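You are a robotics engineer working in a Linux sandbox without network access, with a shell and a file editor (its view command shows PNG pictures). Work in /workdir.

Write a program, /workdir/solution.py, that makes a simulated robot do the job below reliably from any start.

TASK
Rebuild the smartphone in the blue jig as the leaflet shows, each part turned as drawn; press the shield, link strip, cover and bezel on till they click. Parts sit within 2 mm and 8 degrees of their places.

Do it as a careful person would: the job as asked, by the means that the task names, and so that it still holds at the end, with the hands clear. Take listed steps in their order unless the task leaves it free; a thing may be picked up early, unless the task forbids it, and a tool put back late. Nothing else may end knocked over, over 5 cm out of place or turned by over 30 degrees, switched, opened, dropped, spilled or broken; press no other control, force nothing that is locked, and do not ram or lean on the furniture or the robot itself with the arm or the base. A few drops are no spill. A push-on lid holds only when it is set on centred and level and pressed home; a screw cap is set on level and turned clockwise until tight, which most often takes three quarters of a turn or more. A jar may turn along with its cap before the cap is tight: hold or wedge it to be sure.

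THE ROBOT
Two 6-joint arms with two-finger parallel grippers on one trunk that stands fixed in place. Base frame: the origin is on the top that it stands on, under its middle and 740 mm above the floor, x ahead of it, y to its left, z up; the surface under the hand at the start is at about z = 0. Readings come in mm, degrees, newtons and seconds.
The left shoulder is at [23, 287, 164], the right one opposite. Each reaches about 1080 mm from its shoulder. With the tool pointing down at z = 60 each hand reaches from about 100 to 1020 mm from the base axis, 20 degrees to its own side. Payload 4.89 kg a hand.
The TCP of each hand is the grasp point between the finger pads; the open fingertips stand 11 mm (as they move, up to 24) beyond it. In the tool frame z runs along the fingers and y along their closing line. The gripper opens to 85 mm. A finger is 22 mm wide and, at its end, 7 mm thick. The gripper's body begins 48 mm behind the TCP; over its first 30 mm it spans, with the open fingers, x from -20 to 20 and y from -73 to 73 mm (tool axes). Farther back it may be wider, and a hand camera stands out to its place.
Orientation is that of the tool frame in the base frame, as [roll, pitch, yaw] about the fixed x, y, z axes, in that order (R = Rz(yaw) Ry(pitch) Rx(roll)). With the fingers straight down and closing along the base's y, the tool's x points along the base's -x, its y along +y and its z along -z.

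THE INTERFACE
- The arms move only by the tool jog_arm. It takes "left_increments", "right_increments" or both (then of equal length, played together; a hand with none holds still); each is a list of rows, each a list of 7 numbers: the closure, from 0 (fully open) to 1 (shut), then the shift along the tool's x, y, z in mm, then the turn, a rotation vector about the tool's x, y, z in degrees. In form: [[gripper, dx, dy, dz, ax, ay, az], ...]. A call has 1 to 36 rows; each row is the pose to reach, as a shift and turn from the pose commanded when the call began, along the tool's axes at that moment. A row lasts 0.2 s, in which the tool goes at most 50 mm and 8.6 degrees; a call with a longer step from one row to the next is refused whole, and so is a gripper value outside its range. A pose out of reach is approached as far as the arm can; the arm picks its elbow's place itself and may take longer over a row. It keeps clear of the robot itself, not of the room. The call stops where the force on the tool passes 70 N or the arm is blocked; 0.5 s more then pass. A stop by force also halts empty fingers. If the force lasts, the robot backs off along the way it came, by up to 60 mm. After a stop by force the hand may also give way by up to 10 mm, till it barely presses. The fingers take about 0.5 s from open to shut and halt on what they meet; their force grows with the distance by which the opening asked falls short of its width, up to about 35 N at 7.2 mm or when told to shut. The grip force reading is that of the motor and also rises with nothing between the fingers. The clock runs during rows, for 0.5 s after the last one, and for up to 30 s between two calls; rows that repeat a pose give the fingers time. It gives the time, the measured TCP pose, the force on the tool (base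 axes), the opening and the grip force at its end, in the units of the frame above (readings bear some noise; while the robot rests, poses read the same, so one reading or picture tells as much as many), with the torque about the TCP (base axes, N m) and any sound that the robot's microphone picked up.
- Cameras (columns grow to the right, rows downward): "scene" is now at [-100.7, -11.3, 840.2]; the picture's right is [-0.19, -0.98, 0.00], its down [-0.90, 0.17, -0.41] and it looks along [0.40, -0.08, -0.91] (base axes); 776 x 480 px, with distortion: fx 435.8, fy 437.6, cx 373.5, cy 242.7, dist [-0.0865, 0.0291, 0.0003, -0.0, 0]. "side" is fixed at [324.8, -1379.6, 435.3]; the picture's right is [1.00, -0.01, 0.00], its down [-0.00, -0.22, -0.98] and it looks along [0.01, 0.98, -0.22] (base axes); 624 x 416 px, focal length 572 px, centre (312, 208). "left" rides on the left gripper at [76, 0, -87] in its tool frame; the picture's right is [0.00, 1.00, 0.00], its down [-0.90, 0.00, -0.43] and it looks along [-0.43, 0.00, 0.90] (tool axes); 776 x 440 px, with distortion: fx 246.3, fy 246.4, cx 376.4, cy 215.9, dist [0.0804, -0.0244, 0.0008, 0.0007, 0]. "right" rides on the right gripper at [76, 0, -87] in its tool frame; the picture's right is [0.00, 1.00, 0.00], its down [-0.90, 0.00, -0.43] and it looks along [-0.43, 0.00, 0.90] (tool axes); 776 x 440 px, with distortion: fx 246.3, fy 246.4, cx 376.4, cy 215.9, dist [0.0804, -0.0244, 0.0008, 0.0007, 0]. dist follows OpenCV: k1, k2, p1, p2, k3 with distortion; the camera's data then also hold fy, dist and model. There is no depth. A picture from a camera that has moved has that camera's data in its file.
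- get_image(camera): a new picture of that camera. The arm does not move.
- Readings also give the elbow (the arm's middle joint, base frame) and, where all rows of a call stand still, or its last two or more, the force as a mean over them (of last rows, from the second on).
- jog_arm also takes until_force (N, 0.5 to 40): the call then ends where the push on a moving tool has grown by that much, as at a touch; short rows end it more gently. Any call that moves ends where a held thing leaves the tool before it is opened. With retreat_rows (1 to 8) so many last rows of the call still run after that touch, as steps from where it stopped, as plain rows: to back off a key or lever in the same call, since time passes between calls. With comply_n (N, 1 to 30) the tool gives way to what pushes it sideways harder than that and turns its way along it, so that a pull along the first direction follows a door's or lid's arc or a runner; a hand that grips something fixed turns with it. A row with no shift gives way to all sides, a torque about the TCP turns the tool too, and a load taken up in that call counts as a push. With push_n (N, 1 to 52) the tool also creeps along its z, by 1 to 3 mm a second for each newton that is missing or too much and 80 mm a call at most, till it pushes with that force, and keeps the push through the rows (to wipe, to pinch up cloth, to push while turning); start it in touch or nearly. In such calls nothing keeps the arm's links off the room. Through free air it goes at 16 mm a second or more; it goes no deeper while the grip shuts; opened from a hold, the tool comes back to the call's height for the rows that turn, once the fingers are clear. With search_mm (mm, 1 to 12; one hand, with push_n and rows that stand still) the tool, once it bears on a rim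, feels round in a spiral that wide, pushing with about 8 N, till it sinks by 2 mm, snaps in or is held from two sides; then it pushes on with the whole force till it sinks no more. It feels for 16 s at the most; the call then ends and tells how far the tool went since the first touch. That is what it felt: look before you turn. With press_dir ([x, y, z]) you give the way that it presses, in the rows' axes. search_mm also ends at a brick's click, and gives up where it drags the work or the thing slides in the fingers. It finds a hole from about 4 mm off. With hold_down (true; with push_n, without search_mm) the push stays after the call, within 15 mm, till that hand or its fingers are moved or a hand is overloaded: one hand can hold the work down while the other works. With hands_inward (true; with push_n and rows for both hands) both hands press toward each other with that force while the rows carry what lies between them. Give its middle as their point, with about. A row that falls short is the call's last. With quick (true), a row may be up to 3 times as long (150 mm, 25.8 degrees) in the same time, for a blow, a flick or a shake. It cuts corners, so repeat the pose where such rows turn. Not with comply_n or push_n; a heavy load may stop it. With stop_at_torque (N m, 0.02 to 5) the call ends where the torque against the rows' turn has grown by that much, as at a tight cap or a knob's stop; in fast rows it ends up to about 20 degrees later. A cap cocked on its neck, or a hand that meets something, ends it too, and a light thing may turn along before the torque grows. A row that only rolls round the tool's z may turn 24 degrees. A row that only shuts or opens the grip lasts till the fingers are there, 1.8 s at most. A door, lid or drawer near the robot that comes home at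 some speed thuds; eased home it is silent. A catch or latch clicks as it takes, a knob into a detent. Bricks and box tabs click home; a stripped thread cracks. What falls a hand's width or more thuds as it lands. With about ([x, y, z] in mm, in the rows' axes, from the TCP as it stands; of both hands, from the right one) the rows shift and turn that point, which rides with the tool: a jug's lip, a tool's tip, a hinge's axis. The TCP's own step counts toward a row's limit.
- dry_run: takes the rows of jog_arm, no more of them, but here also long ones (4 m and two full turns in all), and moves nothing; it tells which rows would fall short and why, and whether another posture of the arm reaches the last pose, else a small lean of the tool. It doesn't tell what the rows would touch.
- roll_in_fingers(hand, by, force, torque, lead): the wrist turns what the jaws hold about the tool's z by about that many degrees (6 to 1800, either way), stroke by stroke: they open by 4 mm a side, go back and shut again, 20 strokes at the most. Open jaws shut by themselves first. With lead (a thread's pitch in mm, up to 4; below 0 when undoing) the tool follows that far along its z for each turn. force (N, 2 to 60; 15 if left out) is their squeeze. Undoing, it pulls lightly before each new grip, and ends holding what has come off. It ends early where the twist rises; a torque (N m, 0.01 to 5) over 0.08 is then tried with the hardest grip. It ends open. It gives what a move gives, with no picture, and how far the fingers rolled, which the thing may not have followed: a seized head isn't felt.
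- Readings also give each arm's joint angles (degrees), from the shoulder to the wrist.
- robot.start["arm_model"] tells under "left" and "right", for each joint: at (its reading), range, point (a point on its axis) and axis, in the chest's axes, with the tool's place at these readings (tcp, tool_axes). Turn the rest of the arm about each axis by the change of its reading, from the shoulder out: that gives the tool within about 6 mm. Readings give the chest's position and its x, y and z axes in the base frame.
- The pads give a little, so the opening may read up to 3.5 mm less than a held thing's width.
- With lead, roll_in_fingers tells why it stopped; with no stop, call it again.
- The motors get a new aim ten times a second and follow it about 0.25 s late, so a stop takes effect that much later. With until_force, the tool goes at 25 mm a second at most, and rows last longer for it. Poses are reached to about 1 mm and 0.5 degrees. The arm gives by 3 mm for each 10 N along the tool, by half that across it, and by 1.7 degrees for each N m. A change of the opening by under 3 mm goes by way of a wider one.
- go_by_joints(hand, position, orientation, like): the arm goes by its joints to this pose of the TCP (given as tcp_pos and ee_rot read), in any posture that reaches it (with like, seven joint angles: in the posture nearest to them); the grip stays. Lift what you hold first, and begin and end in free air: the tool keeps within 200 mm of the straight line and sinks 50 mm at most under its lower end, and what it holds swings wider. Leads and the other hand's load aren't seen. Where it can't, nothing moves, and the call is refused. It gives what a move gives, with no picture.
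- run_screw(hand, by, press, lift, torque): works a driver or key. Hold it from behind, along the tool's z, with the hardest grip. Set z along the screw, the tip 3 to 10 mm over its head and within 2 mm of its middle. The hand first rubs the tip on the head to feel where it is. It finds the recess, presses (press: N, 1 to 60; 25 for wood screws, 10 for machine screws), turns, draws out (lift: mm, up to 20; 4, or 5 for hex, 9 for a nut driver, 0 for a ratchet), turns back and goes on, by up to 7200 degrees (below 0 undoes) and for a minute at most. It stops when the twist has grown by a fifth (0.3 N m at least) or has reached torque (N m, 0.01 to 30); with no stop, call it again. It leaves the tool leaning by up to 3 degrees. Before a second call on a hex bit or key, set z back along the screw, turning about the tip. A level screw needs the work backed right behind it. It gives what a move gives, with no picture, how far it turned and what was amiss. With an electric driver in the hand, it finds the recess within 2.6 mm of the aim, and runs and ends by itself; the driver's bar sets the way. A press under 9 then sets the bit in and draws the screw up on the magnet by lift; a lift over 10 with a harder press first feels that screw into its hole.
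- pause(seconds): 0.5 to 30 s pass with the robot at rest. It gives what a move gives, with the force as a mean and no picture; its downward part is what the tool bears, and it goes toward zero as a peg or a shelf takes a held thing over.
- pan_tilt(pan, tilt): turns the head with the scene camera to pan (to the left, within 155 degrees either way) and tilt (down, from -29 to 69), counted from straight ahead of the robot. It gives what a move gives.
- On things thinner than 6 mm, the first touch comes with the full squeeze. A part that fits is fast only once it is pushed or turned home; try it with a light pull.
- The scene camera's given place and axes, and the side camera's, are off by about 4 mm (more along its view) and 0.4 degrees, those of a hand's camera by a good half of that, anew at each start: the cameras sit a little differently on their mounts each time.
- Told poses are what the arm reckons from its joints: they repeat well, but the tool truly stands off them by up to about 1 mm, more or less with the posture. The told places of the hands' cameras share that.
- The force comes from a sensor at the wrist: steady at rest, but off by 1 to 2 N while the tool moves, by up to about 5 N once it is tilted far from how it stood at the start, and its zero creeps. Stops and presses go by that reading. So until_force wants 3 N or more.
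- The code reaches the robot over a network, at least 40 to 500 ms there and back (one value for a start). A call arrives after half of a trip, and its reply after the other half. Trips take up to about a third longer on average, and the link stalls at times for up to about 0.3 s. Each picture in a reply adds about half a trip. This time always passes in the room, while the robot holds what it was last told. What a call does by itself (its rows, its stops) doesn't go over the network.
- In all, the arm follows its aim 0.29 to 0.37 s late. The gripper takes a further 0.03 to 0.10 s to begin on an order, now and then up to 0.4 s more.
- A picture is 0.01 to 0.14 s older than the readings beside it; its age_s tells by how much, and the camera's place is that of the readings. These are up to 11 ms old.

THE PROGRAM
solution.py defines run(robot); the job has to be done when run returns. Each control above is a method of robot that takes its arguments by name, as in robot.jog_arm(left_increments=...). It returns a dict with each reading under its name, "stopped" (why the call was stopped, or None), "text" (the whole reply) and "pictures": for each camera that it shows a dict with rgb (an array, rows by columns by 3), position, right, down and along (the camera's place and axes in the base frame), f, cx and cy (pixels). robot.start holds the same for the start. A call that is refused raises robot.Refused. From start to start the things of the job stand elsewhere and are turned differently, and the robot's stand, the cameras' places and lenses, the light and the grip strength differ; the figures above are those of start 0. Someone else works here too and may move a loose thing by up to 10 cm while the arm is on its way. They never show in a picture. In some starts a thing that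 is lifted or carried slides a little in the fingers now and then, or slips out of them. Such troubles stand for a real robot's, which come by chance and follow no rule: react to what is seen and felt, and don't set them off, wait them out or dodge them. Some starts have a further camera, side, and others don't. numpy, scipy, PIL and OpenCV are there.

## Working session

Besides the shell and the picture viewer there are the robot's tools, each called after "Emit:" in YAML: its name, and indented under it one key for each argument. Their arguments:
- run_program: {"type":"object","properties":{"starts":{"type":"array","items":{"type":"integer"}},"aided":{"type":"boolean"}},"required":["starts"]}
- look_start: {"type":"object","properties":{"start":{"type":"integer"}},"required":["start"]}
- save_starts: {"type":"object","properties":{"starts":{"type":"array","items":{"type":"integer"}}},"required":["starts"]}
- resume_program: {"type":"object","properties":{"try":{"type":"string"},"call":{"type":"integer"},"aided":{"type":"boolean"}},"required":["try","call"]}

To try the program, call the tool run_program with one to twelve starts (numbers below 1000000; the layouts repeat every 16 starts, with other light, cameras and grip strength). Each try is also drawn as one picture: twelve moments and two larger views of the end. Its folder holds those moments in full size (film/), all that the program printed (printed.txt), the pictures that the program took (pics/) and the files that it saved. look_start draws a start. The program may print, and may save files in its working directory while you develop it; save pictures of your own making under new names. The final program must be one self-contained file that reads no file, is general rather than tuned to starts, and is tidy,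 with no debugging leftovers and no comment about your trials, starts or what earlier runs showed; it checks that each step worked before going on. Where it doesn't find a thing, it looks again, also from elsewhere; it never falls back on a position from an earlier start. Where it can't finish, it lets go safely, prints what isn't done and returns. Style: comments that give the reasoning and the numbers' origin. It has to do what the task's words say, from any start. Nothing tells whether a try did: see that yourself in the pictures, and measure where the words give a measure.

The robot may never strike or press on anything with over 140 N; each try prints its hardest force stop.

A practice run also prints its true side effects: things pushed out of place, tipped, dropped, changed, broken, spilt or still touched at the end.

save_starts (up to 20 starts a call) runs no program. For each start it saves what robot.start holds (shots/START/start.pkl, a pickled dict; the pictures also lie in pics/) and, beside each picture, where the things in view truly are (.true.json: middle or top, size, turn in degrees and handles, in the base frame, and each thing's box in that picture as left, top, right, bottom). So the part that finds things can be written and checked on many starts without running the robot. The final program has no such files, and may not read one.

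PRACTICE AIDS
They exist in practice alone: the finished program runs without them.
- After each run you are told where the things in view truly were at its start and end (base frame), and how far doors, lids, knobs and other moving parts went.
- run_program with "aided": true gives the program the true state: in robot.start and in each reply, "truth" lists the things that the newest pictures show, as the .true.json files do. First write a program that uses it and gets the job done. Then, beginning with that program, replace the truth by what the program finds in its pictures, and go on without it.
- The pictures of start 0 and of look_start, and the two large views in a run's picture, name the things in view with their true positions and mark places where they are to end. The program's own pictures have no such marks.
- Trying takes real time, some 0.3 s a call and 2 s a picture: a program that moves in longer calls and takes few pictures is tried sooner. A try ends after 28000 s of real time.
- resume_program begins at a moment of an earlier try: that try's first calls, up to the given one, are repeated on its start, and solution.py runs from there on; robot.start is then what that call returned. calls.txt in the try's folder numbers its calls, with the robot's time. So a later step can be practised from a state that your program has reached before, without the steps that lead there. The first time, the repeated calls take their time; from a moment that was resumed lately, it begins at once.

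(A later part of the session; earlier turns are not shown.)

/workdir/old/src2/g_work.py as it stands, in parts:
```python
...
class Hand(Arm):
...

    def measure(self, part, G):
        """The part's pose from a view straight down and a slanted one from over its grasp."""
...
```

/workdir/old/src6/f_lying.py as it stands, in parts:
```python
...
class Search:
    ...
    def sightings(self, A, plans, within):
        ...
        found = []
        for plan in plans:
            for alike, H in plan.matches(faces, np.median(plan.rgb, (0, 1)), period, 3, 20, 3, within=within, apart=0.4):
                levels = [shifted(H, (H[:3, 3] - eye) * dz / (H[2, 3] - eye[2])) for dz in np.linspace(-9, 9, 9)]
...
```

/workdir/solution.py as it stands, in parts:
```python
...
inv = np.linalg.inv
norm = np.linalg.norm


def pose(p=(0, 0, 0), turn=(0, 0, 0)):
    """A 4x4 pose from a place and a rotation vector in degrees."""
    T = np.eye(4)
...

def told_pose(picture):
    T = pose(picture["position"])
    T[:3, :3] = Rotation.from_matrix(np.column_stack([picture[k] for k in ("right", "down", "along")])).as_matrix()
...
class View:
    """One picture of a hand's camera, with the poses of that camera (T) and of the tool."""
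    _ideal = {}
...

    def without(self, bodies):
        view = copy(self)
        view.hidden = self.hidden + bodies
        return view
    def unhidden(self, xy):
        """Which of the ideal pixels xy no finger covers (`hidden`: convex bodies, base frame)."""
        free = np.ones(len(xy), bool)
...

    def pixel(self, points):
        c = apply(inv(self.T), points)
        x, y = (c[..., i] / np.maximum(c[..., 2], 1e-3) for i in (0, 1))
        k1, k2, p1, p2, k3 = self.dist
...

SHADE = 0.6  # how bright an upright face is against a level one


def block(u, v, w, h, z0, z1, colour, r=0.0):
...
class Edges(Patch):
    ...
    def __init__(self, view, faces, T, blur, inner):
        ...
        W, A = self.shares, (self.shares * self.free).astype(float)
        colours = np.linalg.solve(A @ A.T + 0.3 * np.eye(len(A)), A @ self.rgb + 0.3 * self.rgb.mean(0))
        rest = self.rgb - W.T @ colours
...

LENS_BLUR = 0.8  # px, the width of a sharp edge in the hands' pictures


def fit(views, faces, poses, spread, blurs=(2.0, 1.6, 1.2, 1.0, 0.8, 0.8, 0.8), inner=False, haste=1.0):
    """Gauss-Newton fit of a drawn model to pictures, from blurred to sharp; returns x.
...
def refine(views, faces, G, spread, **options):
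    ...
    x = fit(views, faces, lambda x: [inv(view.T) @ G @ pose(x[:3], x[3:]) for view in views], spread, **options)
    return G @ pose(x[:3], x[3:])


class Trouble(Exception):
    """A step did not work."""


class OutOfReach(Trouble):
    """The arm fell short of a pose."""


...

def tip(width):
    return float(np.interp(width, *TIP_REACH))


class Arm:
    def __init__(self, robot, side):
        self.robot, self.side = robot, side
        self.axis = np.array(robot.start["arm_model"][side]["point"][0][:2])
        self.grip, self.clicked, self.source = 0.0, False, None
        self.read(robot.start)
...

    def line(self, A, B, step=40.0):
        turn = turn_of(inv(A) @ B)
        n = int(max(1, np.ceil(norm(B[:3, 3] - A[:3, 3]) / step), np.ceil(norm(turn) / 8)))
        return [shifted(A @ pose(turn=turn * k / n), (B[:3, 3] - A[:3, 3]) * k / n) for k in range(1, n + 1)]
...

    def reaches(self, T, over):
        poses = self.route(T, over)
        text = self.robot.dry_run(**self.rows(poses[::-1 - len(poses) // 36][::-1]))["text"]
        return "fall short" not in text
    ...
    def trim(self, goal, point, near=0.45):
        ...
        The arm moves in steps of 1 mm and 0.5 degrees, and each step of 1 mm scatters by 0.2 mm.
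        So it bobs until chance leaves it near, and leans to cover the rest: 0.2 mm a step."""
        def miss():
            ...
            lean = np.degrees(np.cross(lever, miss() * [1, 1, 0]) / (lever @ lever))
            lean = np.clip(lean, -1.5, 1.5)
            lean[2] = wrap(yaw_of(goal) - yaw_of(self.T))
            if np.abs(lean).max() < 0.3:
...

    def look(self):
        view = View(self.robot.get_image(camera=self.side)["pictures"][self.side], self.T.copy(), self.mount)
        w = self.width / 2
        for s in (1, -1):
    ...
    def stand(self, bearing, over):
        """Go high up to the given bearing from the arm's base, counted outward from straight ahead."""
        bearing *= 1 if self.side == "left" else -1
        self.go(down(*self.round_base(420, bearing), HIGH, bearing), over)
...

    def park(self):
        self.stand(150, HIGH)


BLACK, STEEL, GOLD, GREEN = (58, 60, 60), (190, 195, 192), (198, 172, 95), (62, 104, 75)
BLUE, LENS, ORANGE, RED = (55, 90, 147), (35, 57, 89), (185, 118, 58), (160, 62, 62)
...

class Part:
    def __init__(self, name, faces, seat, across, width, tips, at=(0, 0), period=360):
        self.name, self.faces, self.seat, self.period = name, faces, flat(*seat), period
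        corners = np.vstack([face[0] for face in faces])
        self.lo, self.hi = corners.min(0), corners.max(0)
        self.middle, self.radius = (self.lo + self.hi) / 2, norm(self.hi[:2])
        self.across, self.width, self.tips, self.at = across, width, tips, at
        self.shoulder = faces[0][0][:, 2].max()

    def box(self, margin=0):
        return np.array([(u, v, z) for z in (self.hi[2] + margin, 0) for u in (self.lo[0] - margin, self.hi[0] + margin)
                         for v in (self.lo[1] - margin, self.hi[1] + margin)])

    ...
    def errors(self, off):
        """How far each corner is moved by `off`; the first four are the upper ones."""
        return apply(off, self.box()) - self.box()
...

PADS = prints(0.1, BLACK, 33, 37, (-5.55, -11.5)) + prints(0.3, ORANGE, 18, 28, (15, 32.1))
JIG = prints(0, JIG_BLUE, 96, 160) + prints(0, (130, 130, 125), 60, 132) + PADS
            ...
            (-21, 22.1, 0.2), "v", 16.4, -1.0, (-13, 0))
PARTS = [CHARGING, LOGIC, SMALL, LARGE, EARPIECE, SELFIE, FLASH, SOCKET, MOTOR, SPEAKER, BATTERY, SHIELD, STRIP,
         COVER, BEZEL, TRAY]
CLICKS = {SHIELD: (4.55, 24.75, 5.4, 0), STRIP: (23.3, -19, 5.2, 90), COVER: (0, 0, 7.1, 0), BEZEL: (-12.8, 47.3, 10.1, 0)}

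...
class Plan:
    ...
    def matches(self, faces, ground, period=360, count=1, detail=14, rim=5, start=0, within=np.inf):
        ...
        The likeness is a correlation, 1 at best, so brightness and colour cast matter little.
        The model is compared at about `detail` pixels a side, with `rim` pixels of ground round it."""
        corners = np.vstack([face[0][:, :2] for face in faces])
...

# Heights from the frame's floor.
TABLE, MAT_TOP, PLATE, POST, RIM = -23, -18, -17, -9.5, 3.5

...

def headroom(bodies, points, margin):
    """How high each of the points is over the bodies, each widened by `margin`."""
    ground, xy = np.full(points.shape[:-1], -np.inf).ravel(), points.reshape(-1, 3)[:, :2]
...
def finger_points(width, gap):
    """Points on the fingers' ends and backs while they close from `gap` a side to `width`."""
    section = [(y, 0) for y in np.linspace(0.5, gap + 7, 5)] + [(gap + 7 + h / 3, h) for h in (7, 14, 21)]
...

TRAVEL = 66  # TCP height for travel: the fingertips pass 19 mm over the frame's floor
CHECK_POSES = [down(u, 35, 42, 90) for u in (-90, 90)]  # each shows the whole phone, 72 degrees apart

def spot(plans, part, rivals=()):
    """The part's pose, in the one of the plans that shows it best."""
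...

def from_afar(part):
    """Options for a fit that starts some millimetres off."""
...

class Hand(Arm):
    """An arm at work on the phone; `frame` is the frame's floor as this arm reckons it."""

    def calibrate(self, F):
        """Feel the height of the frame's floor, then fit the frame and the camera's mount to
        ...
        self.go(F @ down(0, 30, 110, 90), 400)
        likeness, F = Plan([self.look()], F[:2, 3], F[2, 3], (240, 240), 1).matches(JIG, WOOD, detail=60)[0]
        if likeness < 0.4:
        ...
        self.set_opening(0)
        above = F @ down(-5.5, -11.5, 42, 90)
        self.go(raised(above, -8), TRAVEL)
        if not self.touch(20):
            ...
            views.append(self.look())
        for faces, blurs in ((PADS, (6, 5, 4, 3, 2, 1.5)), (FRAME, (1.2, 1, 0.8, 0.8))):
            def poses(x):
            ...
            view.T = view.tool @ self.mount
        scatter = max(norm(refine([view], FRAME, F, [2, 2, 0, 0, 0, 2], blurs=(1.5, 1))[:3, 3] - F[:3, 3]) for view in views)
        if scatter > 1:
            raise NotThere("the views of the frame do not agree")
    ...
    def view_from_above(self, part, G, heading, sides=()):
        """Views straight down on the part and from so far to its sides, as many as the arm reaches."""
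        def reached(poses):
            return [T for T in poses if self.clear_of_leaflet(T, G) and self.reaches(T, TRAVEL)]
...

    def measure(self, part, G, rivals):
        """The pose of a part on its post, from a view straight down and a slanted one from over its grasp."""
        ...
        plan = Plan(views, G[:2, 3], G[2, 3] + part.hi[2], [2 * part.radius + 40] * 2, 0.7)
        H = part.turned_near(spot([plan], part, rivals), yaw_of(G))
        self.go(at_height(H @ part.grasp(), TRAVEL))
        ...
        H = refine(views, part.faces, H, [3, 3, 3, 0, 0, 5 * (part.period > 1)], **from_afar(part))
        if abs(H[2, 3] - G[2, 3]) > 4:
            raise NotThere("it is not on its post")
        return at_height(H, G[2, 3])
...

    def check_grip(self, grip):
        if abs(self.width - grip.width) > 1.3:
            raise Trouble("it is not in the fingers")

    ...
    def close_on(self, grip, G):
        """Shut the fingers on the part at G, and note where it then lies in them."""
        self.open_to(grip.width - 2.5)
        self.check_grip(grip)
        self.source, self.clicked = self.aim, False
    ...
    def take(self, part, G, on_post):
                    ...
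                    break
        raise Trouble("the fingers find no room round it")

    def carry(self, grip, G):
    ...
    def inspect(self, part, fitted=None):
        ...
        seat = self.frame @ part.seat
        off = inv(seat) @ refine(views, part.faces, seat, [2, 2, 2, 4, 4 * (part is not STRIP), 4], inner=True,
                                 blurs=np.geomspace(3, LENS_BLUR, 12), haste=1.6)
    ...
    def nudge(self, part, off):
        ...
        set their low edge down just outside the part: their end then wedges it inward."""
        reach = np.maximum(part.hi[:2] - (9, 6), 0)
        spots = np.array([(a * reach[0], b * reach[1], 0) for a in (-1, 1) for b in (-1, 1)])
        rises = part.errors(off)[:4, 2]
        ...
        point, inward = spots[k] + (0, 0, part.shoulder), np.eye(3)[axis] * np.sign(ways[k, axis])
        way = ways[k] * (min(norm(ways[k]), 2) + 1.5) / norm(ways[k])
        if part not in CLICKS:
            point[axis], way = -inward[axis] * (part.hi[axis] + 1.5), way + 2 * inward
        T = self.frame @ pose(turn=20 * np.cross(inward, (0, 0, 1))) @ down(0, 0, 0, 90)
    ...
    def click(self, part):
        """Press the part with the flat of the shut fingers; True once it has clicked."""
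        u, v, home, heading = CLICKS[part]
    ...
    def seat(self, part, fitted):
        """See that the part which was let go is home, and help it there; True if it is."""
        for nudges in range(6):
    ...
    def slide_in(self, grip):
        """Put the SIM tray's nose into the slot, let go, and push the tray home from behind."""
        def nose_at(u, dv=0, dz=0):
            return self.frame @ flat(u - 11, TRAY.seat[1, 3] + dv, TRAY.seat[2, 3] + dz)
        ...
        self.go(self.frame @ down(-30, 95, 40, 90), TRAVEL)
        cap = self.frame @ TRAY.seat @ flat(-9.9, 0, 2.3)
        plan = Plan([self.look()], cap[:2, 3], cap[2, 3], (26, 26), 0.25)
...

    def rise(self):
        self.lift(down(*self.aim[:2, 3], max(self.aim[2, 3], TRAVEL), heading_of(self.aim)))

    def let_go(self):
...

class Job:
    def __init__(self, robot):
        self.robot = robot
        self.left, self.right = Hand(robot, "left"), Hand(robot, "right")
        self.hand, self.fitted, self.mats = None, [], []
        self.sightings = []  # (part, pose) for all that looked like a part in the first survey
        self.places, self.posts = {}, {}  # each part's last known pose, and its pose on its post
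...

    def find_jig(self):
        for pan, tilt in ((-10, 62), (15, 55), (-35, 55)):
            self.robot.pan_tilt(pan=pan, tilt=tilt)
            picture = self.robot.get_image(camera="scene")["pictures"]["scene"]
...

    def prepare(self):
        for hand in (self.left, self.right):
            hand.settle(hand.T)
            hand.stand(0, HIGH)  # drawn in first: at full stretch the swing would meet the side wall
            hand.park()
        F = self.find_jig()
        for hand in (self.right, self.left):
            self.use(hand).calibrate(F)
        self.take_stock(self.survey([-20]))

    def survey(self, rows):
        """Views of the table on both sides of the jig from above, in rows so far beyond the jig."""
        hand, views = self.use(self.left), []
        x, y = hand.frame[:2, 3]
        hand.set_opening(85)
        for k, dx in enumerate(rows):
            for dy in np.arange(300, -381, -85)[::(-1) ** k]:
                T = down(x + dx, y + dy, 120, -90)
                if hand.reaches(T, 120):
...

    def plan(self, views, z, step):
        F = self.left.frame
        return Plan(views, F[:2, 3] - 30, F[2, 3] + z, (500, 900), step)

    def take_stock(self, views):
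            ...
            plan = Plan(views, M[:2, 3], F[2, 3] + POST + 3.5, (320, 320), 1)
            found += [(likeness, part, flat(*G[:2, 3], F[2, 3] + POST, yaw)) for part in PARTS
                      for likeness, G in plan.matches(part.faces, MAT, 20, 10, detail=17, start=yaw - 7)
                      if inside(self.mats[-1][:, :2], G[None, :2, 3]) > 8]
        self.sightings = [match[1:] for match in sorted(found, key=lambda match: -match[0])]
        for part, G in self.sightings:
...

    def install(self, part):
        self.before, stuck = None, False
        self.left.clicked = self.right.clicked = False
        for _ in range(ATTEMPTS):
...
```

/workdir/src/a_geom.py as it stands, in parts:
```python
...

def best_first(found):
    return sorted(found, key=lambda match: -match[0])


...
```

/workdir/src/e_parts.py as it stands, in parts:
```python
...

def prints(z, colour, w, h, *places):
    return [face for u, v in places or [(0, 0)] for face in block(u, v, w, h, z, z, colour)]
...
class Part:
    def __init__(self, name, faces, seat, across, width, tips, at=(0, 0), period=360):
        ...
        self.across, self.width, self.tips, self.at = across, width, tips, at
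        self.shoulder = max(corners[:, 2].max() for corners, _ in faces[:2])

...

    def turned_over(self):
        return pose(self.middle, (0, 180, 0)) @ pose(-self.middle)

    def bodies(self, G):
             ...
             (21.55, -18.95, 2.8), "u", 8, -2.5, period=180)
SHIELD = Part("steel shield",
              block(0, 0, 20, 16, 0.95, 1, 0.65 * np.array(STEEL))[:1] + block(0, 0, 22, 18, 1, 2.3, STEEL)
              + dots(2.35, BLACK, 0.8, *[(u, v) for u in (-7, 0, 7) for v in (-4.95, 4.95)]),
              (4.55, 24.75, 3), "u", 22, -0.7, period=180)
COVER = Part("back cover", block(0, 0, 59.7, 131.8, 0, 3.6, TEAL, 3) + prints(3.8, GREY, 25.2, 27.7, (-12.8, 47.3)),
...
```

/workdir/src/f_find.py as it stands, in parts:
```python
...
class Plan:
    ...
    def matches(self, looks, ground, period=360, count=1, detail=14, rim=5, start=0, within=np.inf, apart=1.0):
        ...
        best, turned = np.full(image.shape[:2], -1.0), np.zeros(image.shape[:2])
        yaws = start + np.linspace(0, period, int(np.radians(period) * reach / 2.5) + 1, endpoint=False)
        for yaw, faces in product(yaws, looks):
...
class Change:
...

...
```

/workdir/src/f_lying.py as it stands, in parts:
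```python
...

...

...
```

```bash
cd /workdir && export OMP_NUM_THREADS=1 OPENBLAS_NUM_THREADS=1 && python3 - <<'P'
from ed import *
sub('e_parts','''              block(0, 0, 20, 16, 0.95, 1, 0.65 * np.array(STEEL))[:1] + block(0, 0, 22, 18, 1, 2.3, STEEL)
              + dots(2.35, BLACK, 0.8, *[(u, v) for u in (-7, 0, 7) for v in (-4.95, 4.95)]),
''','''              block(0, 0, 22, 18, 1, 2.3, STEEL) + dots(2.35, BLACK, 0.8, *VENTS),
''')
sub('e_parts','''SHIELD = Part(''','''VENTS = list(product((-7, 0, 7), (-4.95, 4.95)))
SHIELD = Part(''')
sub('e_parts','''self.shoulder = max(corners[:, 2].max() for corners, _ in faces[:2])''','''self.shoulder = faces[0][0][:, 2].max()''')
between('e_parts','DULL = ','def prints(','''DULL = np.array((0.62, 0.6, 0.46))  # what is left of a metal's colour where it mirrors the room rather than a lamp


def finishes(faces):
    """The model as it is, and with its metal dull if it has any."""
    metal = [norm(np.cross(colour, (STEEL, GOLD)), axis=1).min() < 1 for _, colour in faces]
    dull = [(corners, colour * DULL ** shiny) for (corners, colour), shiny in zip(faces, metal)]
    return [faces, dull] if any(metal) else [faces]


''')
sub('f_lying','''

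class Search:''','''

def shows_vents(views, G):
    """Whether the shield at G shows its six vents, which are all that tells its top from its underside."""
    around = np.array(list(product(np.linspace(-1.5, 1.5, 7), repeat=2)))
    points = apply(G, np.dstack([np.array(VENTS)[:, None] + around, np.full((len(VENTS), len(around)), SHIELD.hi[2])]))
    greys = np.vstack([view.colours(points)[0].mean(2) for view in views]) + 1
    note(" vents", np.median(greys.min(1) / np.median(greys, 1)))
    return np.median(greys.min(1) / np.median(greys, 1)) < 0.85


class Search:''')
sub('g_work','''        if part is STRIP and H[2, 2] < 0:  # its two sides look alike
            H = H @ part.turned_over()
''','''        if part in (STRIP, SHIELD) and H[2, 2] < 0:  # their two sides look alike
            H = H @ part.turned_over()
        if part is SHIELD and H[2, 2] > 0.7 and not shows_vents(views, H):
            H = H @ part.turned_over()
''')
P
cat > t68.py <<'P'
from t63 import *
dev.note=print
C=pickle.load(open('tmp/cases.pkl','rb'))
for i,(r,name,g,t) in enumerate(C):
    if name=='steel shield' and (t['tilt']<30 or t['tilt']>150):
        V=[lv(f) for f in g]; G=flat(*t['centre'][:2],t['foot_top_z'][0],t['yaw']); G=refine(V,SHIELD.faces,G,[3,3,3,0,0,10],**from_afar(SHIELD)); print(i,t['tilt'],end=''); shows_vents(V,G); shows_vents(V,G@flat(0.7,0.7,1))
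P
python3 t68.py; python3 t63.py 15 26 49 50 51 56 57 59 60
```

```text
10 0 vents 0.5782152574930424
 vents 0.5995812629761821
11 2 vents 0.48633836186055507
 vents 0.5213501063075833
26 180 vents 0.8771787358509258
 vents 0.8882400655712642
56 0 vents 0.5819116022099446
 vents 0.593908969210174
57 2 vents 0.5122275562175029
 vents 0.5007804900778743
59 180 vents 0.9376369458958369
 vents 0.9309986743261157
60 180 vents 0.9275467473775861
 vents 0.9325723628436478
15 ok  104 logic boa ch tilt  23 z14 19s 0.79 1.0s n75 tips [ 5.2 -0. -1.3] w36 lean 22->0 y.y 1.00 True
26 ok  104 steel shi ch tilt 180 z1 12s 0.78 1.7s n90 tips [ 0. 0. -3.] w18 lean -35->145 y.y 1.00 False
57 BAD 101 steel shi ch tilt   2 z28 14s 0.51 [ -3. 1. 11. 139.] 1.1s n72 tips [ 0.2 -3.4 5.6] w22 lean -0->139 y.y 1.00 False
59 BAD 101 steel shi ch tilt 180 z1 10s 0.57 [-0. -0. -2. 0.] 0.5s n80 tips [ 0. -0. 1.] w22 lean -0->-0 y.y 1.00 True
60 BAD 101 steel shi -- tilt 180 z1 12s 0.22 [ 4. 3. 11. 45.] 0.6s n61 tips [-0. 1. -0.1] w22 lean -35->10 y.y 1.00 True
6 of 9 scores [0.26 0.6  0.69 0.78 0.79 0.82]
```

```bash
cd /workdir && export OMP_NUM_THREADS=1 OPENBLAS_NUM_THREADS=1 && python3 - <<'P'
from ed import *
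sub('f_lying','''        for plan, rim in zip(plans, (3, 1)):  # the table is a plain ground, the phone is not
''','''        for plan in plans:
''')
sub('f_lying','3, 20, rim,','3, 20, 3,')
sub('f_lying','< 0.85\n','< 0.75  # a vent is about half as bright as the steel\n')
P
python3 t63.py 49 57; python3 t67.py 57 60 2 19
```

```text
2 of 2 scores [0.69 0.77]
57 steel shield [299. -28.  26.  -0.  -0. -91.] score 0.41 gap 0.1999999999999993 [0.24, 0.31, 0.4] -0.05133961777179949
57 steel shield [297.78 -27.65  26.58  -5.75  12.64 -91.73] score 0.69 gap -1.8591037214933408 [0.48, 0.56, 0.71] -0.06093376234529057
   [(np.float64(0.66), array([298.5 , -28.13,  29.5 ,  90.  ])), (np.float64(0.22), array([299.  , -11.09,  25.  ,  90.  ]))]
   [(np.float64(0.72), array([296.01, -30.99,   0.  ])), (np.float64(0.55), array([297.01, -37.95,   0.  ])), (np.float64(0.52), array([297.01,  -9.1 ,  90.  ]))]
   [(np.float64(0.67), array([298., -28.,  90.])), (np.float64(0.63), array([299.  , -34.97, 100.  ])), (np.float64(0.59), array([299.  , -11.09,  90.  ]))]
60 steel shield [146. -23.   0.   0.   0.  56.] score 0.49 gap 1.0000000000000036 [0.37, 0.46, 0.45] 0.0
60 steel shield [145.24 -22.36  -1.14  -8.01  12.89  55.76] score 0.09 gap -3.089414386120688 [0.01, 0.05, 0.03] 0.0
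   [(np.float64(0.25), array([147.01, -22.04,  -2.  ,  60.  ])), (np.float64(0.04), array([150.6 , -16.37,   2.5 , 140.  ]))]
   [(np.float64(0.45), array([146., -23.,  60.])), (np.float64(0.33), array([149.98, -17.03, 140.  ])), (np.float64(0.28), array([150.97, -10.07,  80.  ]))]
   [(np.float64(0.48), array([144.01, -24.99,  60.  ])), (np.float64(0.29), array([148.98, -20.02, 140.  ])), (np.float64(0.26), array([147.99, -13.05,  80.  ]))]
2 small camera [310.  53.   5.   0.   0. -90.] score -0.04 gap 5.100000000000001 [0.26, -0.11, 0.06] 0.08621898373372906
2 small camera [310.3   52.77   7.94 -12.5  -13.73 -88.05] score -0.04 gap 6.096502411392982 [0.32, -0.0, 0.14] 0.07689120270553375
   [(np.float64(0.01), array([310.69,  54.7 ,   0.15,  50.  ])), (np.float64(-0.03), array([305.24,  54.73,   4.65,  20.  ]))]
   [(np.float64(0.38), array([311.04,  54.74,  50.  ])), (np.float64(0.27), array([305.44,  54.74,  20.  ])), (np.float64(0.24), array([313.84,  58.94,  20.  ]))]
   [(np.float64(0.43), array([311.04,  54.74,  10.  ])), (np.float64(0.27), array([306.14,  55.44,  80.  ])), (np.float64(0.22), array([312.44,  59.64,  40.  ]))]
19 earpiece [364. 125.   5.   0.   0. -50.] score 0.03 gap 5.0 [0.11, 0.09, 0.07] 0.020712593918367887
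19 earpiece [365.53 126.84   9.54   6.55  -1.16 -56.09] score -0.21 gap 8.68689460068919 [0.07, -0.04, -0.01] 0.09105404194160384
   [(np.float64(0.38), array([369.69, 134.99,  13.75, 117.  ])), (np.float64(0.21), array([367.02, 139.67,  13.75, 117.  ]))]
   [(np.float64(0.43), array([369.6, 135.5, 117. ])), (np.float64(0.3), array([359.8, 107.5, 108. ])), (np.float64(0.29), array([366.8, 140.4, 117. ]))]
   [(np.float64(0.34), array([361.2, 106.8,  27. ])), (np.float64(0.3), array([368.9, 135.5, 117. ])), (np.float64(0.29), array([366.8, 108.9,  27. ]))]
```

View /tmp/a.png

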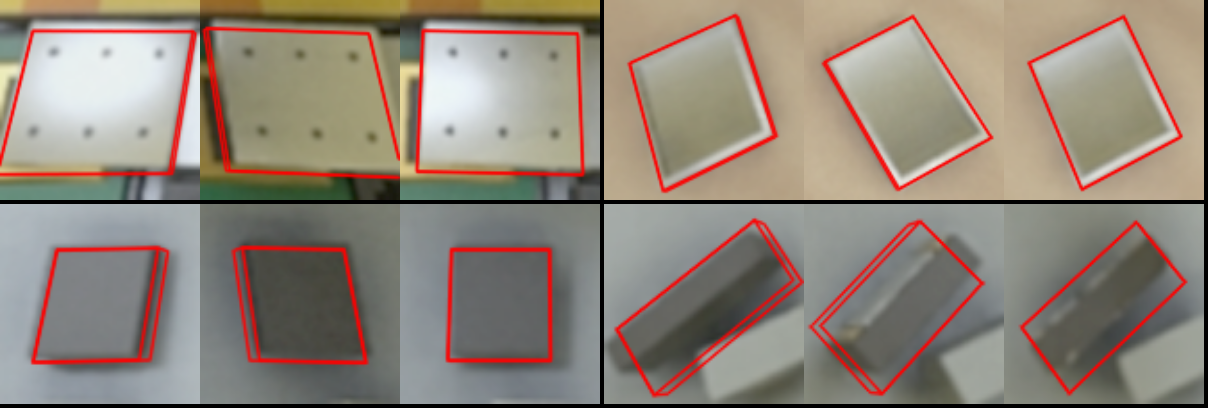

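```bash
cd /workdir && export OMP_NUM_THREADS=1 OPENBLAS_NUM_THREADS=1 && python3 - <<'P'
from ed import *
sub('e_parts','''              block(0, 0, 22, 18, 1, 2.3, STEEL) + dots(2.35, BLACK, 0.8, *VENTS),
''','''              block(0, 0, 20, 16, 0.95, 1, 0.65 * np.array(STEEL))[:1]  # its hollow, seen from below only
              + block(0, 0, 22, 18, 1, 2.3, STEEL) + dots(2.35, BLACK, 0.8, *VENTS),
''')
sub('e_parts','''self.shoulder = faces[0][0][:, 2].max()''','''self.shoulder = max(corners[:, 2].max() for corners, _ in faces[:2])''')
sub('g_work','''        if self.reach_down(grip, G, 0 if on_post else 2) > 2:''','''        tips = apply(G @ inv(grip.held), finger_points(grip.width, 0))[:, 2].min()
        if self.reach_down(grip, G, 0 if on_post else np.clip(tips + 2 - apply(G, part.box())[:, 2].min(), 1.5, 4)) > 2:''')
sub('g_work','''Off its post, the fingers go down till they touch."""''','''Off its post, the fingers go down till they touch,
        or are 2 below the part."""''')
P
python3 t63.py 10 11 26 56 57 59 60; ./mk.sh
```

```text
26 BAD 104 steel shi ch tilt 180 z1 13s 0.73 [ 0. -0. 0. 0.] 0.8s n44 tips [ 0. 0. -1.] w18 lean -0->-0 y.y 1.00 True
59 BAD 101 steel shi ch tilt 180 z1 12s 0.58 [-0. -0. -2. 0.] 0.6s n80 tips [-0. -0. 1.] w22 lean -0->-0 y.y 1.00 True
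60 BAD 101 steel shi -- tilt 180 z1 13s 0.44 [ -3. 0. 0. 178.] 1.2s n139 tips [-0.2 -0.1 -3.8] w18 lean -35->143 y.y 1.00 False
4 of 7 scores [0.77 0.81 0.82 0.82]
1604 solution.py
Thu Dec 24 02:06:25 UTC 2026
```

```bash
cd /workdir && python3 - <<'P'
from ed import *
# ---- logic
between('h_job','    def look_for(','    def attempt(','''    def look_for(self, part, G, change):
        """What a close look near G shows of the part: a score, its pose, whether it is on its post, and
        the hand with its view of the table."""
        note("guess", part.name, six(G)[[0, 1, 5]])
        if G[0, 3] > max([self.left.frame[0, 3] + 80] + [mat[:, 0].max() for mat in self.mats]):
            raise NotThere("that is where the leaflet stands, with pictures of all the parts")
        hand = self.hand_for(at_height(G @ part.grasp(), 40))
        hand.bodies = self.bodies(part)
        view = None if self.before else hand.overlook(G)
        if G is self.posts.get(part):
            with suppress(NotThere):
                return 1.0, hand.measure(part, G), True, hand, view
        # A change marks the part to within 15; one that is not where it was left may have tipped farther.
        within = part.radius / 3 + (24 if G is self.places.get(part) else 15)
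        return *hand.examine(part, G, change, within), False, hand, view

    def locate(self, part):
        """The part's pose, whether that is sure, and whether it is on its post; the hand that reaches it
        is then in use. A doubtful sighting counts only when no nearby place shows a better one, and once
        three grips have failed, no place at all."""
        found = []
        for guesses in (self.near_guesses(part), self.far_guesses(part)):
            for G, change, least in guesses:
                with suppress(NotThere, ValueError):  # the latter from a fit that has nothing to hold on to
                    found += [seen for seen in [self.look_for(part, G, change)] if seen[0] >= least]
                if found and found[-1][0] >= SURE:
                    break
            if found and (found[-1][0] >= SURE or len(self.left.tried + self.right.tried) != 3):
                break
        if not found:
            raise GivingUp(f"the {part.name} is nowhere to be seen")
        score, G, on_post, hand, view = best_first(found)[0]
        self.use(hand)
        self.places[part], self.before = G, self.before or (hand, view, apply(G, part.box(3)))
        if on_post:
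            self.posts[part] = G
        return G, score >= SURE, on_post

''')
sub('g_work','def measure(self, part, G, rivals):','def measure(self, part, G):')
sub('g_work','spot([plan], part, rivals)','spot(plan, part)')
between('g_work','def spot(','def from_afar(','''def spot(plan, part):
    """The pose of an upright part in a plan of its top. True matches come to 0.6 to 0.95; in the lower
    half of that range, no other part of about its size may match better."""
    def best(p):
        return plan.matches([p.faces], np.median(plan.rgb, (0, 1)), p.period, detail=20, rim=3)[0]
    alike, H = best(part)
    note(" spot", round(alike, 2), six(H)[[0, 1, 2, 5]])
    if alike < 0.5:
        raise NotThere("it is not to be seen there")
    for rival in PARTS:
        if alike < 0.8 and rival is not part and 0.5 < rival.radius / part.radius < 2:
            other, R = best(rival)
            if other > alike and norm(R[:2, 3] - H[:2, 3]) < max(part.radius, rival.radius):
                raise NotThere(f"what lies there looks more like the {rival.name}")
    return raised(H, -part.hi[2])


''')
sub('g_work','''        raise Trouble("the fingers find no room round it")
''','''        self.tried = []
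        self.drag(part, G)
        raise Trouble("the fingers find no room round it")

    def drag(self, part, G):
        """Draw the part 20 towards the most open ground, under a light press of the shut fingers."""
        top = np.append(apply(G, part.middle)[:2], apply(G, part.box())[:, 2].max())
        def room(angle):
            return headroom(self.bodies, apply(flat(*top, angle), [(x, 0, 0) for x in (15, 25, 35)]), 11).sum()
        way = flat(*top, max(range(0, 360, 45), key=room))
        T = way @ down(4, 0, tip(0), 90 if way[1, 0] < 0 else -90)  # its narrow side leads; the camera is behind
        if self.gets_to(T, G):
            with self.bearing_on(T, (0, 0, tip(0))) as touches:
                note(" DRAGGED", top, way[:2, 0], touches)
                if touches:
                    self.play([self.aim] * 4 + self.line(self.aim, shifted(self.aim, 20 * way[:3, 0]), 1.5),
                              push_n=3, comply_n=8)
''')
# ---- comments
sub('a_geom','''import re
''','''"""Rebuild the smartphone in the blue jig.

The head camera finds the jig. Each arm then feels and photographs the phone's frame, which ties its camera
and its own reckoning to the frame, and a survey of the two mats tells which part lies where. In the
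leaflet's order, each part is measured from close by, gripped, set into its place, looked at, and nudged or
pressed till it is home. A part that has been dropped or moved is searched for and, if need be, turned over.

Units are mm, degrees and newtons. Poses are 4x4 matrices, in the base frame unless said otherwise. The phone
has its own axes: u to its right and v to its top as the leaflet draws it, and z up from the frame's floor.
"""
import re
''')
sub('a_geom','''norm = np.linalg.norm

''','''norm = np.linalg.norm


# ---- Poses ----
''')
sub('a_geom','''def best_first(found):
''','''def best_first(found):
    """Tuples that begin with a score, sorted by it."""
''')
sub('b_view','''def told_pose(picture):
''','''# ---- Pictures, and models fitted to them ----

def told_pose(picture):
    """The camera's pose as the picture gives it."""
''')
sub('b_view','''"""One picture of a hand's camera, with the poses of that camera (T) and of the tool."""''','''"""One picture, with the poses of its camera (T) and of the tool that carries the camera on `mount`."""''')
sub('b_view','''"""Which of the ideal pixels xy no finger covers (`hidden`: convex bodies, base frame)."""''','''"""Which of the ideal pixels xy are clear of the convex bodies in `hidden` and of their blur."""''')
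sub('b_view','''    def without(self, bodies):
''','''    def without(self, bodies):
        """The view less the pixels that these bodies cover."""
''')
sub('b_view','''    def pixel(self, points):
''','''    def pixel(self, points):
        """Where the points are in the picture, by OpenCV's lens formula."""
''')
sub('c_fit','''SHADE = 0.6  # how bright an upright face is against a level one
''','''SHADE = 0.6  # how bright an upright face is against a level one
LENS_BLUR = 0.8  # px, the width of a sharp edge in the hands' pictures
''')
sub('c_fit','''LENS_BLUR = 0.8  # px, the width of a sharp edge in the hands' pictures


def fit(''','''def fit(''')
sub('c_fit','''        colours = np.linalg.solve(A @ A.T + 0.3''','''        # Least squares; a face that hardly shows keeps the mean colour.
        colours = np.linalg.solve(A @ A.T + 0.3''')
sub('c_fit','''** 2)
                H += np''','''** 2)  # glints and clutter count little
                H += np''')
sub('c_fit','''    return G @ pose(x[:3], x[3:])
''','''    return G @ pose(x[:3], x[3:])


def from_afar(part):
    """Options for a fit that starts some millimetres off: the bigger the part, the wider the first blur."""
    return {"blurs": np.geomspace(max(3, part.radius / 9), LENS_BLUR, 14), "haste": 1.6}
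''')
between('g_work','def from_afar(','class Hand(','')
# arm
sub('d_arm','''class Trouble(Exception):
    """A step did not work."""


class GivingUp(Exception):
    """The job cannot go on."""
''','''# ---- Moving an arm ----

class GivingUp(Exception):
    """The job cannot go on."""


class Trouble(Exception):
    """A step did not work, and may be tried again."""
''')
sub('d_arm','''11.0))


HIGH''','''11.0))
HIGH''')
sub('d_arm','''def tip(width):
''','''def tip(width):
    """How far the fingertips stand beyond the TCP at this opening."""
''')
sub('d_arm','''class Arm:
''','''class Arm:
    """One arm: T is the tool's measured pose, `aim` the commanded one, from which the rows count."""

''')
sub('d_arm','''self.grip, self.clicked, self.source = 0.0, False, None''','''self.grip, self.clicked = 0.0, False''')
sub('d_arm','''    def line(self, A, B, step=40.0):
''','''    def line(self, A, B, step=40.0):
        """Poses straight from A to B; 40 and 8 degrees a row keep within the robot's 50 and 8.6."""
''')
sub('d_arm','''    def reaches(self, T, over):
''','''    def reaches(self, T, over):
        """Whether the arm would get to T; the route is thinned to the 36 rows of one call."""
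''')
sub('d_arm','''        So it bobs until''','''        So it bobs until''')
sub('d_arm','''            lean = np.clip(lean, -1.5, 1.5)
''','''            lean = np.clip(lean, -1.5, 1.5)  # more would tilt the part against its pocket
''')
sub('d_arm','''    def look(self):
''','''    def look(self):
        """A picture from this hand, less the fingers, their links and the gripper's body, each boxed generously."""
''')
sub('d_arm','''"""Go high up to the given bearing from the arm's base, counted outward from straight ahead."""''','''"""Go high up to the given bearing from the arm's base, counted outward from straight ahead.
        At 420 from that base the hand clears the side wall and the robot itself all the way round."""''')
sub('d_arm','''    def park(self):
''','''    def park(self):
        """Fold back, out of the other arm's way."""
''')
# parts
sub('e_parts','''BLACK, STEEL, GOLD, GREEN =''','''# ---- The phone ----
# Colours and sizes are as close pictures of the parts and of the frame show them. The seats are the middles
# of the frame's pockets and of the catches on the parts below; which part goes where is from the leaflet.

BLACK, STEEL, GOLD, GREEN =''')
sub('e_parts','''class Part:
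''','''class Part:
    """A part, modelled round the middle of its foot and turned as it sits in the phone.

    seat: where that point belongs (u, v, z). The fingers close along the axis `across` on `width`, over the
    point `at`, with their tips at the height `tips`: as high as gives a firm hold, for they have to stay
    above the pocket's walls. period: the least turn after which the part looks the same."""

''')
sub('e_parts','''    def box(self, margin=0):
''','''    def box(self, margin=0):
        """The corners of the box round the part, the upper four first."""
''')
sub('e_parts','''"""How far each corner is moved by `off`; the first four are the upper ones."""''','''"""How far each corner of the box is moved by `off`."""''')
sub('e_parts','''    def turned_over(self):
''','''    def turned_over(self):
        """Half a turn about the part's own v axis."""
''')
sub('e_parts','''PADS = prints(''','''# The empty frame: two dark pads on its floor, thin ribs round the pockets (place, from, to), the SIM cage, walls.
PADS = prints(''')
sub('e_parts','''PARTS = [CHARGING,''','''
# The leaflet's order.
PARTS = [CHARGING,''')
sub('e_parts','''CLICKS = {SHIELD: (4.55, 24.75, 5.4, 0), STRIP: (23.3, -19, 5.2, 90), COVER: (0, 0, 7.1, 0), BEZEL: (-12.8, 47.3, 10.1, 0)}''',
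'''# Where to press (u, v), the height of the part's top when home, and the hand's heading. The strip is pressed
# beside its middle, so that the 14 wide fingertips miss the battery.
CLICKS = {SHIELD: (4.55, 24.75, 5.4, 0), STRIP: (23.3, -19, 5.2, 90), COVER: (0, 0, 7.1, 0),
          BEZEL: (-12.8, 47.3, 10.1, 0)}''')
sub('f_find','''TINTS = ''','''# ---- Finding things on the table ----

TINTS = ''')
sub('f_find','''** -3
''','''** -3  # the nearest view counts most
''')
sub('f_find','''        yaws = start''','''        # From one turn to the next, the model's far corner moves by 2.5 px.
        yaws = start''')
sub('f_find','''        The model is compared at about `detail` pixels a side, with `rim` pixels of ground round it."""''','''        The model is compared at about `detail` pixels a side, with `rim` pixels of ground round it, turned
        from `start` on through `period`. The places lie `within` of the plan's middle, `apart` radii apart."""''')
sub('f_find','''"""How two views from one place differ on the level z, but for where the body `gone` stood."""''','''"""How two views from one place differ on the level z, but for where the body `gone` stood.
    Grain and blur make differences of up to 30 grey levels, a part that has come or gone over 40."""''')
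sub('f_grip','''# Heights from the frame's floor.
''','''# ---- Gripping a part that has left its post ----

# Heights from the frame's floor: the table, the mats, the jig's base plate, the parts' posts, the frame's rim.
''')
sub('f_grip','''def headroom(bodies, points, margin):
    """How high each of the points is over the bodies,''','''def headroom(bodies, points, margin):
    """How high each of the points is over the tops of the bodies,''')
sub('f_grip','''"""Points on the fingers' ends and backs while they close from `gap` a side to `width`."""''','''"""Points on the fingers' ends (22 x 7) and sloping backs while they close from `gap` a side to `width`."""''')
sub('g_work','''TRAVEL = 66 ''','''# ---- The work of one hand ----

TRAVEL = 66 ''')
sub('g_work','''    """An arm at work on the phone; `frame` is the frame's floor as this arm reckons it."""

''','''    """An arm at work on the phone."""

    def __init__(self, robot, side):
        super().__init__(robot, side)
        self.frame = None  # the frame's floor, as this arm reckons it
        self.bodies = []  # what the fingers have to keep clear of
        self.source = None  # while a part is held: the tool's pose at which it was taken
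        self.tried = []  # the tool's poses in the grips that have failed on the present part

''')
sub('g_work','''        likeness, F = Plan([self.look()]''','''        alike, F = Plan([self.look()]''')
sub('g_work','''note("jig", likeness, six(F))
        if likeness < 0.4:''','''note("jig", alike, six(F))
        if alike < 0.4:''')
sub('g_work','''above = F @ down(-5.5, -11.5, 42, 90)
''','''above = F @ down(-5.5, -11.5, 42, 90)  # over the battery's pad, 0.1 thick, where the floor has no ribs
''')
sub('g_work','''        for faces, blurs in ((PADS,''','''        # The big dark pads pull the fit in from afar, the ribs then sharpen it. The spreads are the
        # cameras' told errors, and those of the first match.
        for faces, blurs in ((PADS,''')
sub('g_work','''        scatter = max(norm(refine([view], FRAME, F, [2, 2, 0, 0, 0, 2], blurs=(1.5, 1))[:3, 3] - F[:3, 3]) for view in views)
''','''        singly = [refine([view], FRAME, F, [2, 2, 0, 0, 0, 2], blurs=(1.5, 1)) for view in views]
        scatter = max(norm((S - F)[:3, 3]) for S in singly)
''')
sub('g_work','''"""Views straight down on the part and from so far to its sides, as many as the arm reaches."""''','''"""Views straight down on the part and from so far to its sides, as many as the arm reaches.
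        The camera rides 76 behind the tool; a big part needs more distance to fit in beside the fingers."""''')
sub('g_work','''        if abs(H[2, 3] - G[2, 3]) > 4:
''','''        if abs(H[2, 3] - G[2, 3]) > 4:  # half a post's height
''')
sub('g_work','''    def check_grip(self, grip):
''','''    def check_grip(self, grip):
        """The fingers are told to close 2.5 more than the part lets them, so the opening shows if it is there."""
''')
sub('g_work','''        self.open_to(grip.width - 2.5)
''','''        self.open_to(grip.width - 2.5)  # about 12 N
''')
sub('g_work','''    def release(self, grip, wider):
''','''    def release(self, grip, wider):
        """Open by so much, and rise clear of the part."""
''')
sub('g_work','''        off = inv(seat) @ refine(views,''','''        # The strip is too narrow to show a roll.
        off = inv(seat) @ refine(views,''')
sub('g_work','''        reach = np.maximum(part.hi[:2] - (9, 6), 0)
''','''        # Push at the corner that has farthest to go, and away from the side that rides high.
        reach = np.maximum(part.hi[:2] - (9, 6), 0)
''')
sub('g_work','''/ norm(ways[k])
        if part not in CLICKS:
''','''/ norm(ways[k])  # 1.5 is lost in the arm's give
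        if part not in CLICKS:  # those have no pocket to stop them, and are dragged by their top
''')
sub('g_work','''"""Press the part with the flat of the shut fingers; True once it has clicked."""''','''"""Press the part with the flat of the shut fingers, no harder than it takes; True once it has clicked."""''')
sub('g_work','''"""See that the part which was let go is home, and help it there; True if it is."""''','''"""See that the part which was let go is home, and help it there; True if it is. A part that rides
        on a rib has a corner 1.8 too high; one that is over 4.5 off has to be picked up again."""''')
sub('g_work','''"""Put the SIM tray's nose into the slot, let go, and push the tray home from behind."""''','''"""Put the SIM tray's nose into the slot, let go, and push the tray home from behind.
        The frame's wall is at u = -30. Where the nose meets it, the neighbouring places are tried."""''')
sub('g_work','''        cap = self.frame @ TRAY.seat''','''        cap = self.frame @ TRAY.seat''')
sub('g_work','''    def rise(self):
''','''    def rise(self):
        """Up to the height for travel, with the fingers straight down."""
''')
sub('h_job','''class Job:
''','''# ---- The job ----

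SURE = 0.5  # a true pose mostly scores 0.6 to 0.95, a wrong one less than this
ATTEMPTS = 12  # for each part; turning one over takes two or three


class Job:
''')
sub('h_job','''SURE = 0.5
ATTEMPTS = 12


''','')
sub('h_job','''    def find_jig(self):
''','''    def find_jig(self):
        """The frame's floor, some 23 over the table, as the head camera sees it from one of three directions."""
''')
sub('h_job','''            likeness, F = plan.matches([JIG], WOOD, detail=28)[0]
            note("scene", likeness, six(F))
            if likeness > 0.5:
                return F
        raise Trouble(''','''            alike, F = plan.matches([JIG], WOOD, detail=28)[0]
            note("scene", alike, six(F))
            if alike > 0.5:
                return F
        raise GivingUp(''')
between('h_job','    def prepare(self):','    def survey(','''    def prepare(self):
        """Clear the head camera's view, find and measure the frame with each arm, and see where the parts are."""
        for hand in (self.left, self.right):
            hand.settle(hand.T)
            hand.stand(0, HIGH)  # drawn in first: at full stretch the swing would meet the side wall
            hand.park()
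        F = self.find_jig()
        for hand in (self.right, self.left):
            try:
                self.use(hand).calibrate(F)
            except NotThere:
                hand.withdraw()
                hand.park()
                self.hand = None
                self.use(hand).calibrate(self.find_jig())
        self.take_stock(self.survey([-20]))

''')
sub('h_job','''found += [(likeness, part,''','''found += [(alike, part,''')
sub('h_job','''for likeness, G in plan.matches([part.faces], MAT, 20,''','''for alike, G in plan.matches([part.faces], MAT, 20,''')
sub('h_job','''[match[1:] for match in sorted(found, key=lambda match: -match[0])]''','''[match[1:] for match in best_first(found)]''')
sub('h_job','''    def plan(self, views, z, step):
''','''    def plan(self, views, z, step):
        """The level z from the frame's floor, as far round the jig as the arms work."""
''')
sub('h_job','''    def install(self, part):
''','''    def install(self, part):
        """Go at the part till it is home."""
''')
sub('h_job','''        self.hand, self.fitted, self.mats = None, [], []
''','''        self.hand, self.fitted, self.mats = None, [], []  # the hand in use, the parts that are home, the mats
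''')
P
cat > src/z_dev.py <<'P'


real_run = run
def run(robot):
    global RNG, ATTEMPTS
    if "truth" not in robot.start: return real_run(robot)
    ATTEMPTS = 8
    RNG = np.random.default_rng(int(abs(robot.start["left_tcp_pos"][0] * 10 + robot.start["pictures"]["left"]["rgb"].sum())))
    for p in PARTS:
        if RNG.random() < 0.3:
            DROP[p.name] = 0 if RNG.random() < 0.8 else RNG.choice([-30, 40])
    note("drops", dict(DROP))
    drags = [n for n in DROP if RNG.random() < 0.25]
    @patch(Hand)
    def choose_grip(old, hand, part, G):
        if part.name in drags and part.name not in DROP:
            drags.remove(part.name); hand.drag(part, G); raise Trouble("forced drag")
        return old(hand, part, G)
    job = Job(robot)
    job.prepare()
    for part in PARTS:
        try:
            job.install(part)
        except GivingUp as t:
            note("FAILED", part.name, t); print("FAILED", part.name)
        except Exception:
            import traceback; note("CRASH", traceback.format_exc()); print("CRASH", part.name); job.hand.aim = job.hand.T.copy(); job.hand.let_go()
    job.hand.let_go(); job.hand.withdraw()
P
./fin.sh; awk 'length>124{print FILENAME": "FNR": "length}' solution.py; ./mk.sh; cat src/z_dry.py
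```

```text
undefined set() unused {'run'} longest 131
1586 solution.py
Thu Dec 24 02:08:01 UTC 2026
solution.py: 538: 126
solution.py: 902: 125
solution.py: 1122: 127
solution.py: 1146: 127
solution.py: 1247: 131
1716 solution.py
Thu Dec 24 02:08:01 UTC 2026

NEAR={0: {'loudspeaker': (231.0, -352.0, -82.0), 'headphone socket': (252.0, -278.0, -88.0), 'charging board': (185.0, -291.0, -84.0), 'sim tray': (161.0, 58.0, -60.0), 'camera bezel': (148.0, 126.0, -60.0)}, 1: {'loudspeaker': (201.0, -271.0, -110.0), 'charging board': (190.0, -195.0, -113.0), 'sim tray': (189.0, 127.0, -93.0), 'back cover': (306.0, -316.0, -113.0)}, 2: {'vibration motor': (208.0, -205.0, -78.0), 'loudspeaker': (144.0, -293.0, -74.0), 'headphone socket': (155.0, -217.0, -81.0), 'charging board': (90.0, -238.0, -77.0), 'sim tray': (107.0, 123.0, -90.0), 'steel shield': (159.0, 76.0, -90.0), 'link strip': (173.0, -162.0, -77.0), 'back cover': (255.0, -268.0, -77.0), 'camera bezel': (129.0, 188.0, -90.0)}, 3: {'loudspeaker': (208.0, -327.0, -95.0), 'headphone socket': (246.0, -260.0, -101.0), 'charging board': (177.0, -256.0, -98.0), 'sim tray': (156.0, 115.0, -103.0), 'steel shield': (196.0, 58.0, -103.0), 'camera bezel': (192.0, 174.0, -103.0)}, 4: {'small camera': (201.0, 223.0, -87.0), 'loudspeaker': (214.0, -308.0, -75.0), 'headphone socket': (227.0, -232.0, -81.0), 'charging board': (162.0, -251.0, -78.0), 'sim tray': (100.0, 153.0, -88.0), 'steel shield': (154.0, 109.0, -88.0), 'camera bezel': (119.0, 219.0, -88.0)}, 5: {'loudspeaker': (230.0, -308.0, -68.0), 'headphone socket': (233.0, -231.0, -75.0), 'charging board': (171.0, -259.0, -71.0)}, 6: {'loudspeaker': (220.0, -322.0, -103.0), 'headphone socket': (267.0, -261.0, -109.0), 'charging board': (200.0, -248.0, -106.0)}, 7: {'loudspeaker':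 (277.0, -353.0, -59.0), 'headphone socket': (268.0, -276.0, -66.0), 'charging board': (211.0, -313.0, -62.0), 'sim tray': (159.0, 49.0, -64.0), 'camera bezel': (151.0, 117.0, -64.0)}, 8: {'loudspeaker': (124.0, -286.0, -65.0), 'headphone socket': (123.0, -209.0, -71.0), 'charging board': (62.0, -240.0, -67.0), 'sim tray': (186.0, 106.0, -67.0), 'link strip': (131.0, -151.0, -68.0), 'back cover': (230.0, -243.0, -68.0), 'camera bezel': (180.0, 175.0, -67.0)}, 9: {'loudspeaker': (93.0, -248.0, -102.0), 'headphone socket': (138.0, -186.0, -108.0), 'charging board': (71.0, -174.0, -104.0), 'link strip': (180.0, -145.0, -105.0), 'back cover': (203.0, -277.0, -105.0)}, 10: {'loudspeaker': (269.0, -293.0, -90.0), 'charging board': (232.0, -224.0, -93.0), 'sim tray': (161.0, 129.0, -86.0), 'camera bezel': (178.0, 195.0, -86.0)}, 11: {'loudspeaker': (171.0, -273.0, -88.0), 'headphone socket': (201.0, -201.0, -94.0), 'charging board': (132.0, -206.0, -91.0), 'sim tray': (166.0, 182.0, -97.0), 'back cover': (285.0, -275.0, -91.0), 'camera bezel': (196.0, 243.0, -97.0)}, 12: {'loudspeaker': (229.0, -314.0, -69.0), 'headphone socket': (233.0, -237.0, -76.0), 'charging board': (170.0, -263.0, -72.0)}, 13: {'loudspeaker': (207.0, -274.0, -88.0), 'charging board': (168.0, -207.0, -91.0), 'sim tray': (165.0, 87.0, -82.0), 'camera bezel': (179.0, 154.0, -82.0)}, 14: {'loudspeaker': (213.0, -269.0, -95.0), 'charging board': (183.0, -198.0, -97.0), 'sim tray': (199.0, 119.0, -96.0)}, 15: {'loudspeaker': (176.0, -278.0, -79.0), 'charging board': (128.0, -218.0, -82.0), 'sim tray': (193.0, 185.0, -105.0), 'camera bezel': (231.0, 242.0, -105.0)}}
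import re
def why(robot, A, T):
    t = robot.dry_run(**A.rows([at_height(T, 100), T]))["text"]
    return "ok" if "every row" in t else "/".join(re.findall(r"row \d: ([^;]*); short by ([\d.]*)", t)[-1])
def run(robot):
    L, R = Arm(robot, "left"), Arm(robot, "right")
    for A, B in ((L, R), (R, L)):
        B.park(); A.go(down(400, 150 if A is L else -150, 400, 0), 400)
        A.go(down(300, 0, 100, 0))
        for i, d in NEAR.items():
            for k, (x, y, yaw) in d.items():
                if A is R and not (y > 0 and np.hypot(x - 60, y - 420) < 260) and not (y < 0 and np.hypot(x - 60, y + 420) > 230): continue
                r = [why(robot, A, down(x, y, 37, yaw + dh)) for dh in (0, 90, 180)]
                if r != ["ok"] * 3: print(A.side, i, k, (x, y, yaw), r)
```

```bash
cd /workdir && ./fin.sh >/dev/null; awk 'length>120{print FNR": "$0}' solution.py
```

```text
171:     return [face for corners, colour in flanks for face in ((corners, colour), (np.split(corners, 2)[1], colour / SHADE))]
310: TIP_REACH = ((0, 8.9, 17.5, 25.7, 34.3, 47.2, 59.1, 72.3, 85.1), (23.9, 24.3, 24.2, 23.85, 23.0, 21.4, 19.15, 15.6, 11.0))
538:         return np.array([(u, v, z) for z in (self.hi[2] + margin, -margin) for u in (self.lo[0] - margin, self.hi[0] + margin)
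872:                 rooms = [min(headroom(bodies, points, margin).min(), points[:, 2].min() - lowest) for margin in (0, 1.5)]
902:     return max((d * seen).sum() / (norm(d) + 1) for d in drawn) / np.sqrt((seen ** 2).sum() + len(seen) * 8 ** 2)  # 8: grain
939:         balanced = np.ptp(contacts, axis=0).max() > 1 and inside(contacts, apply(G, [self.part.middle])[:, :2])[0] > -0.5
977:         plans = [Plan(self.views[-1:], self.middle, floor + z, size, 0.7) for z in (-16, 2)]  # on the table, on the phone
1038:         for u, v, heading in ((-90, 35, 90), (0, 35, 90), (90, 35, 90), (65, 0, 0), (0, 0, 0), (-65, 0, 180), (0, 0, 180)):
1046:                 return [inv(view.tool @ self.mount @ pose(x[:3], x[3:6])) @ F @ flat(x[6], x[7], 0, x[8]) for view in views]
1122:         return fit([self.look()], grip.part.faces, lambda x: [inv(self.mount) @ pose((0, *x)) @ grip.held], [1, 2], inner=True)
1142:             return norm(apply(T - S, (0, 0, tip(0)))) < mm and abs(T[:3, 1] @ S[:3, 1]) > 0.9 and T[:3, 2] @ S[:3, 2] > 0.95
1146:             if any(like(T, S, 5) for S in self.tried) or any(like(T, S, 25) and T[:3, 1] @ S[:3, 1] > 0 for S in beyond_reach):
1225:             T = down(*spot_, heading_of(self.aim) + turn) @ pose(turn=(0, lean, 0)) @ pose(-apply(grip.held, part.middle))
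1247:             F = refine([view.without(covered) for view in views], FRAME, self.frame, [0.5, 0.5, 0, 0, 0, 0.5], blurs=(1, 0.8, 0.8))
```

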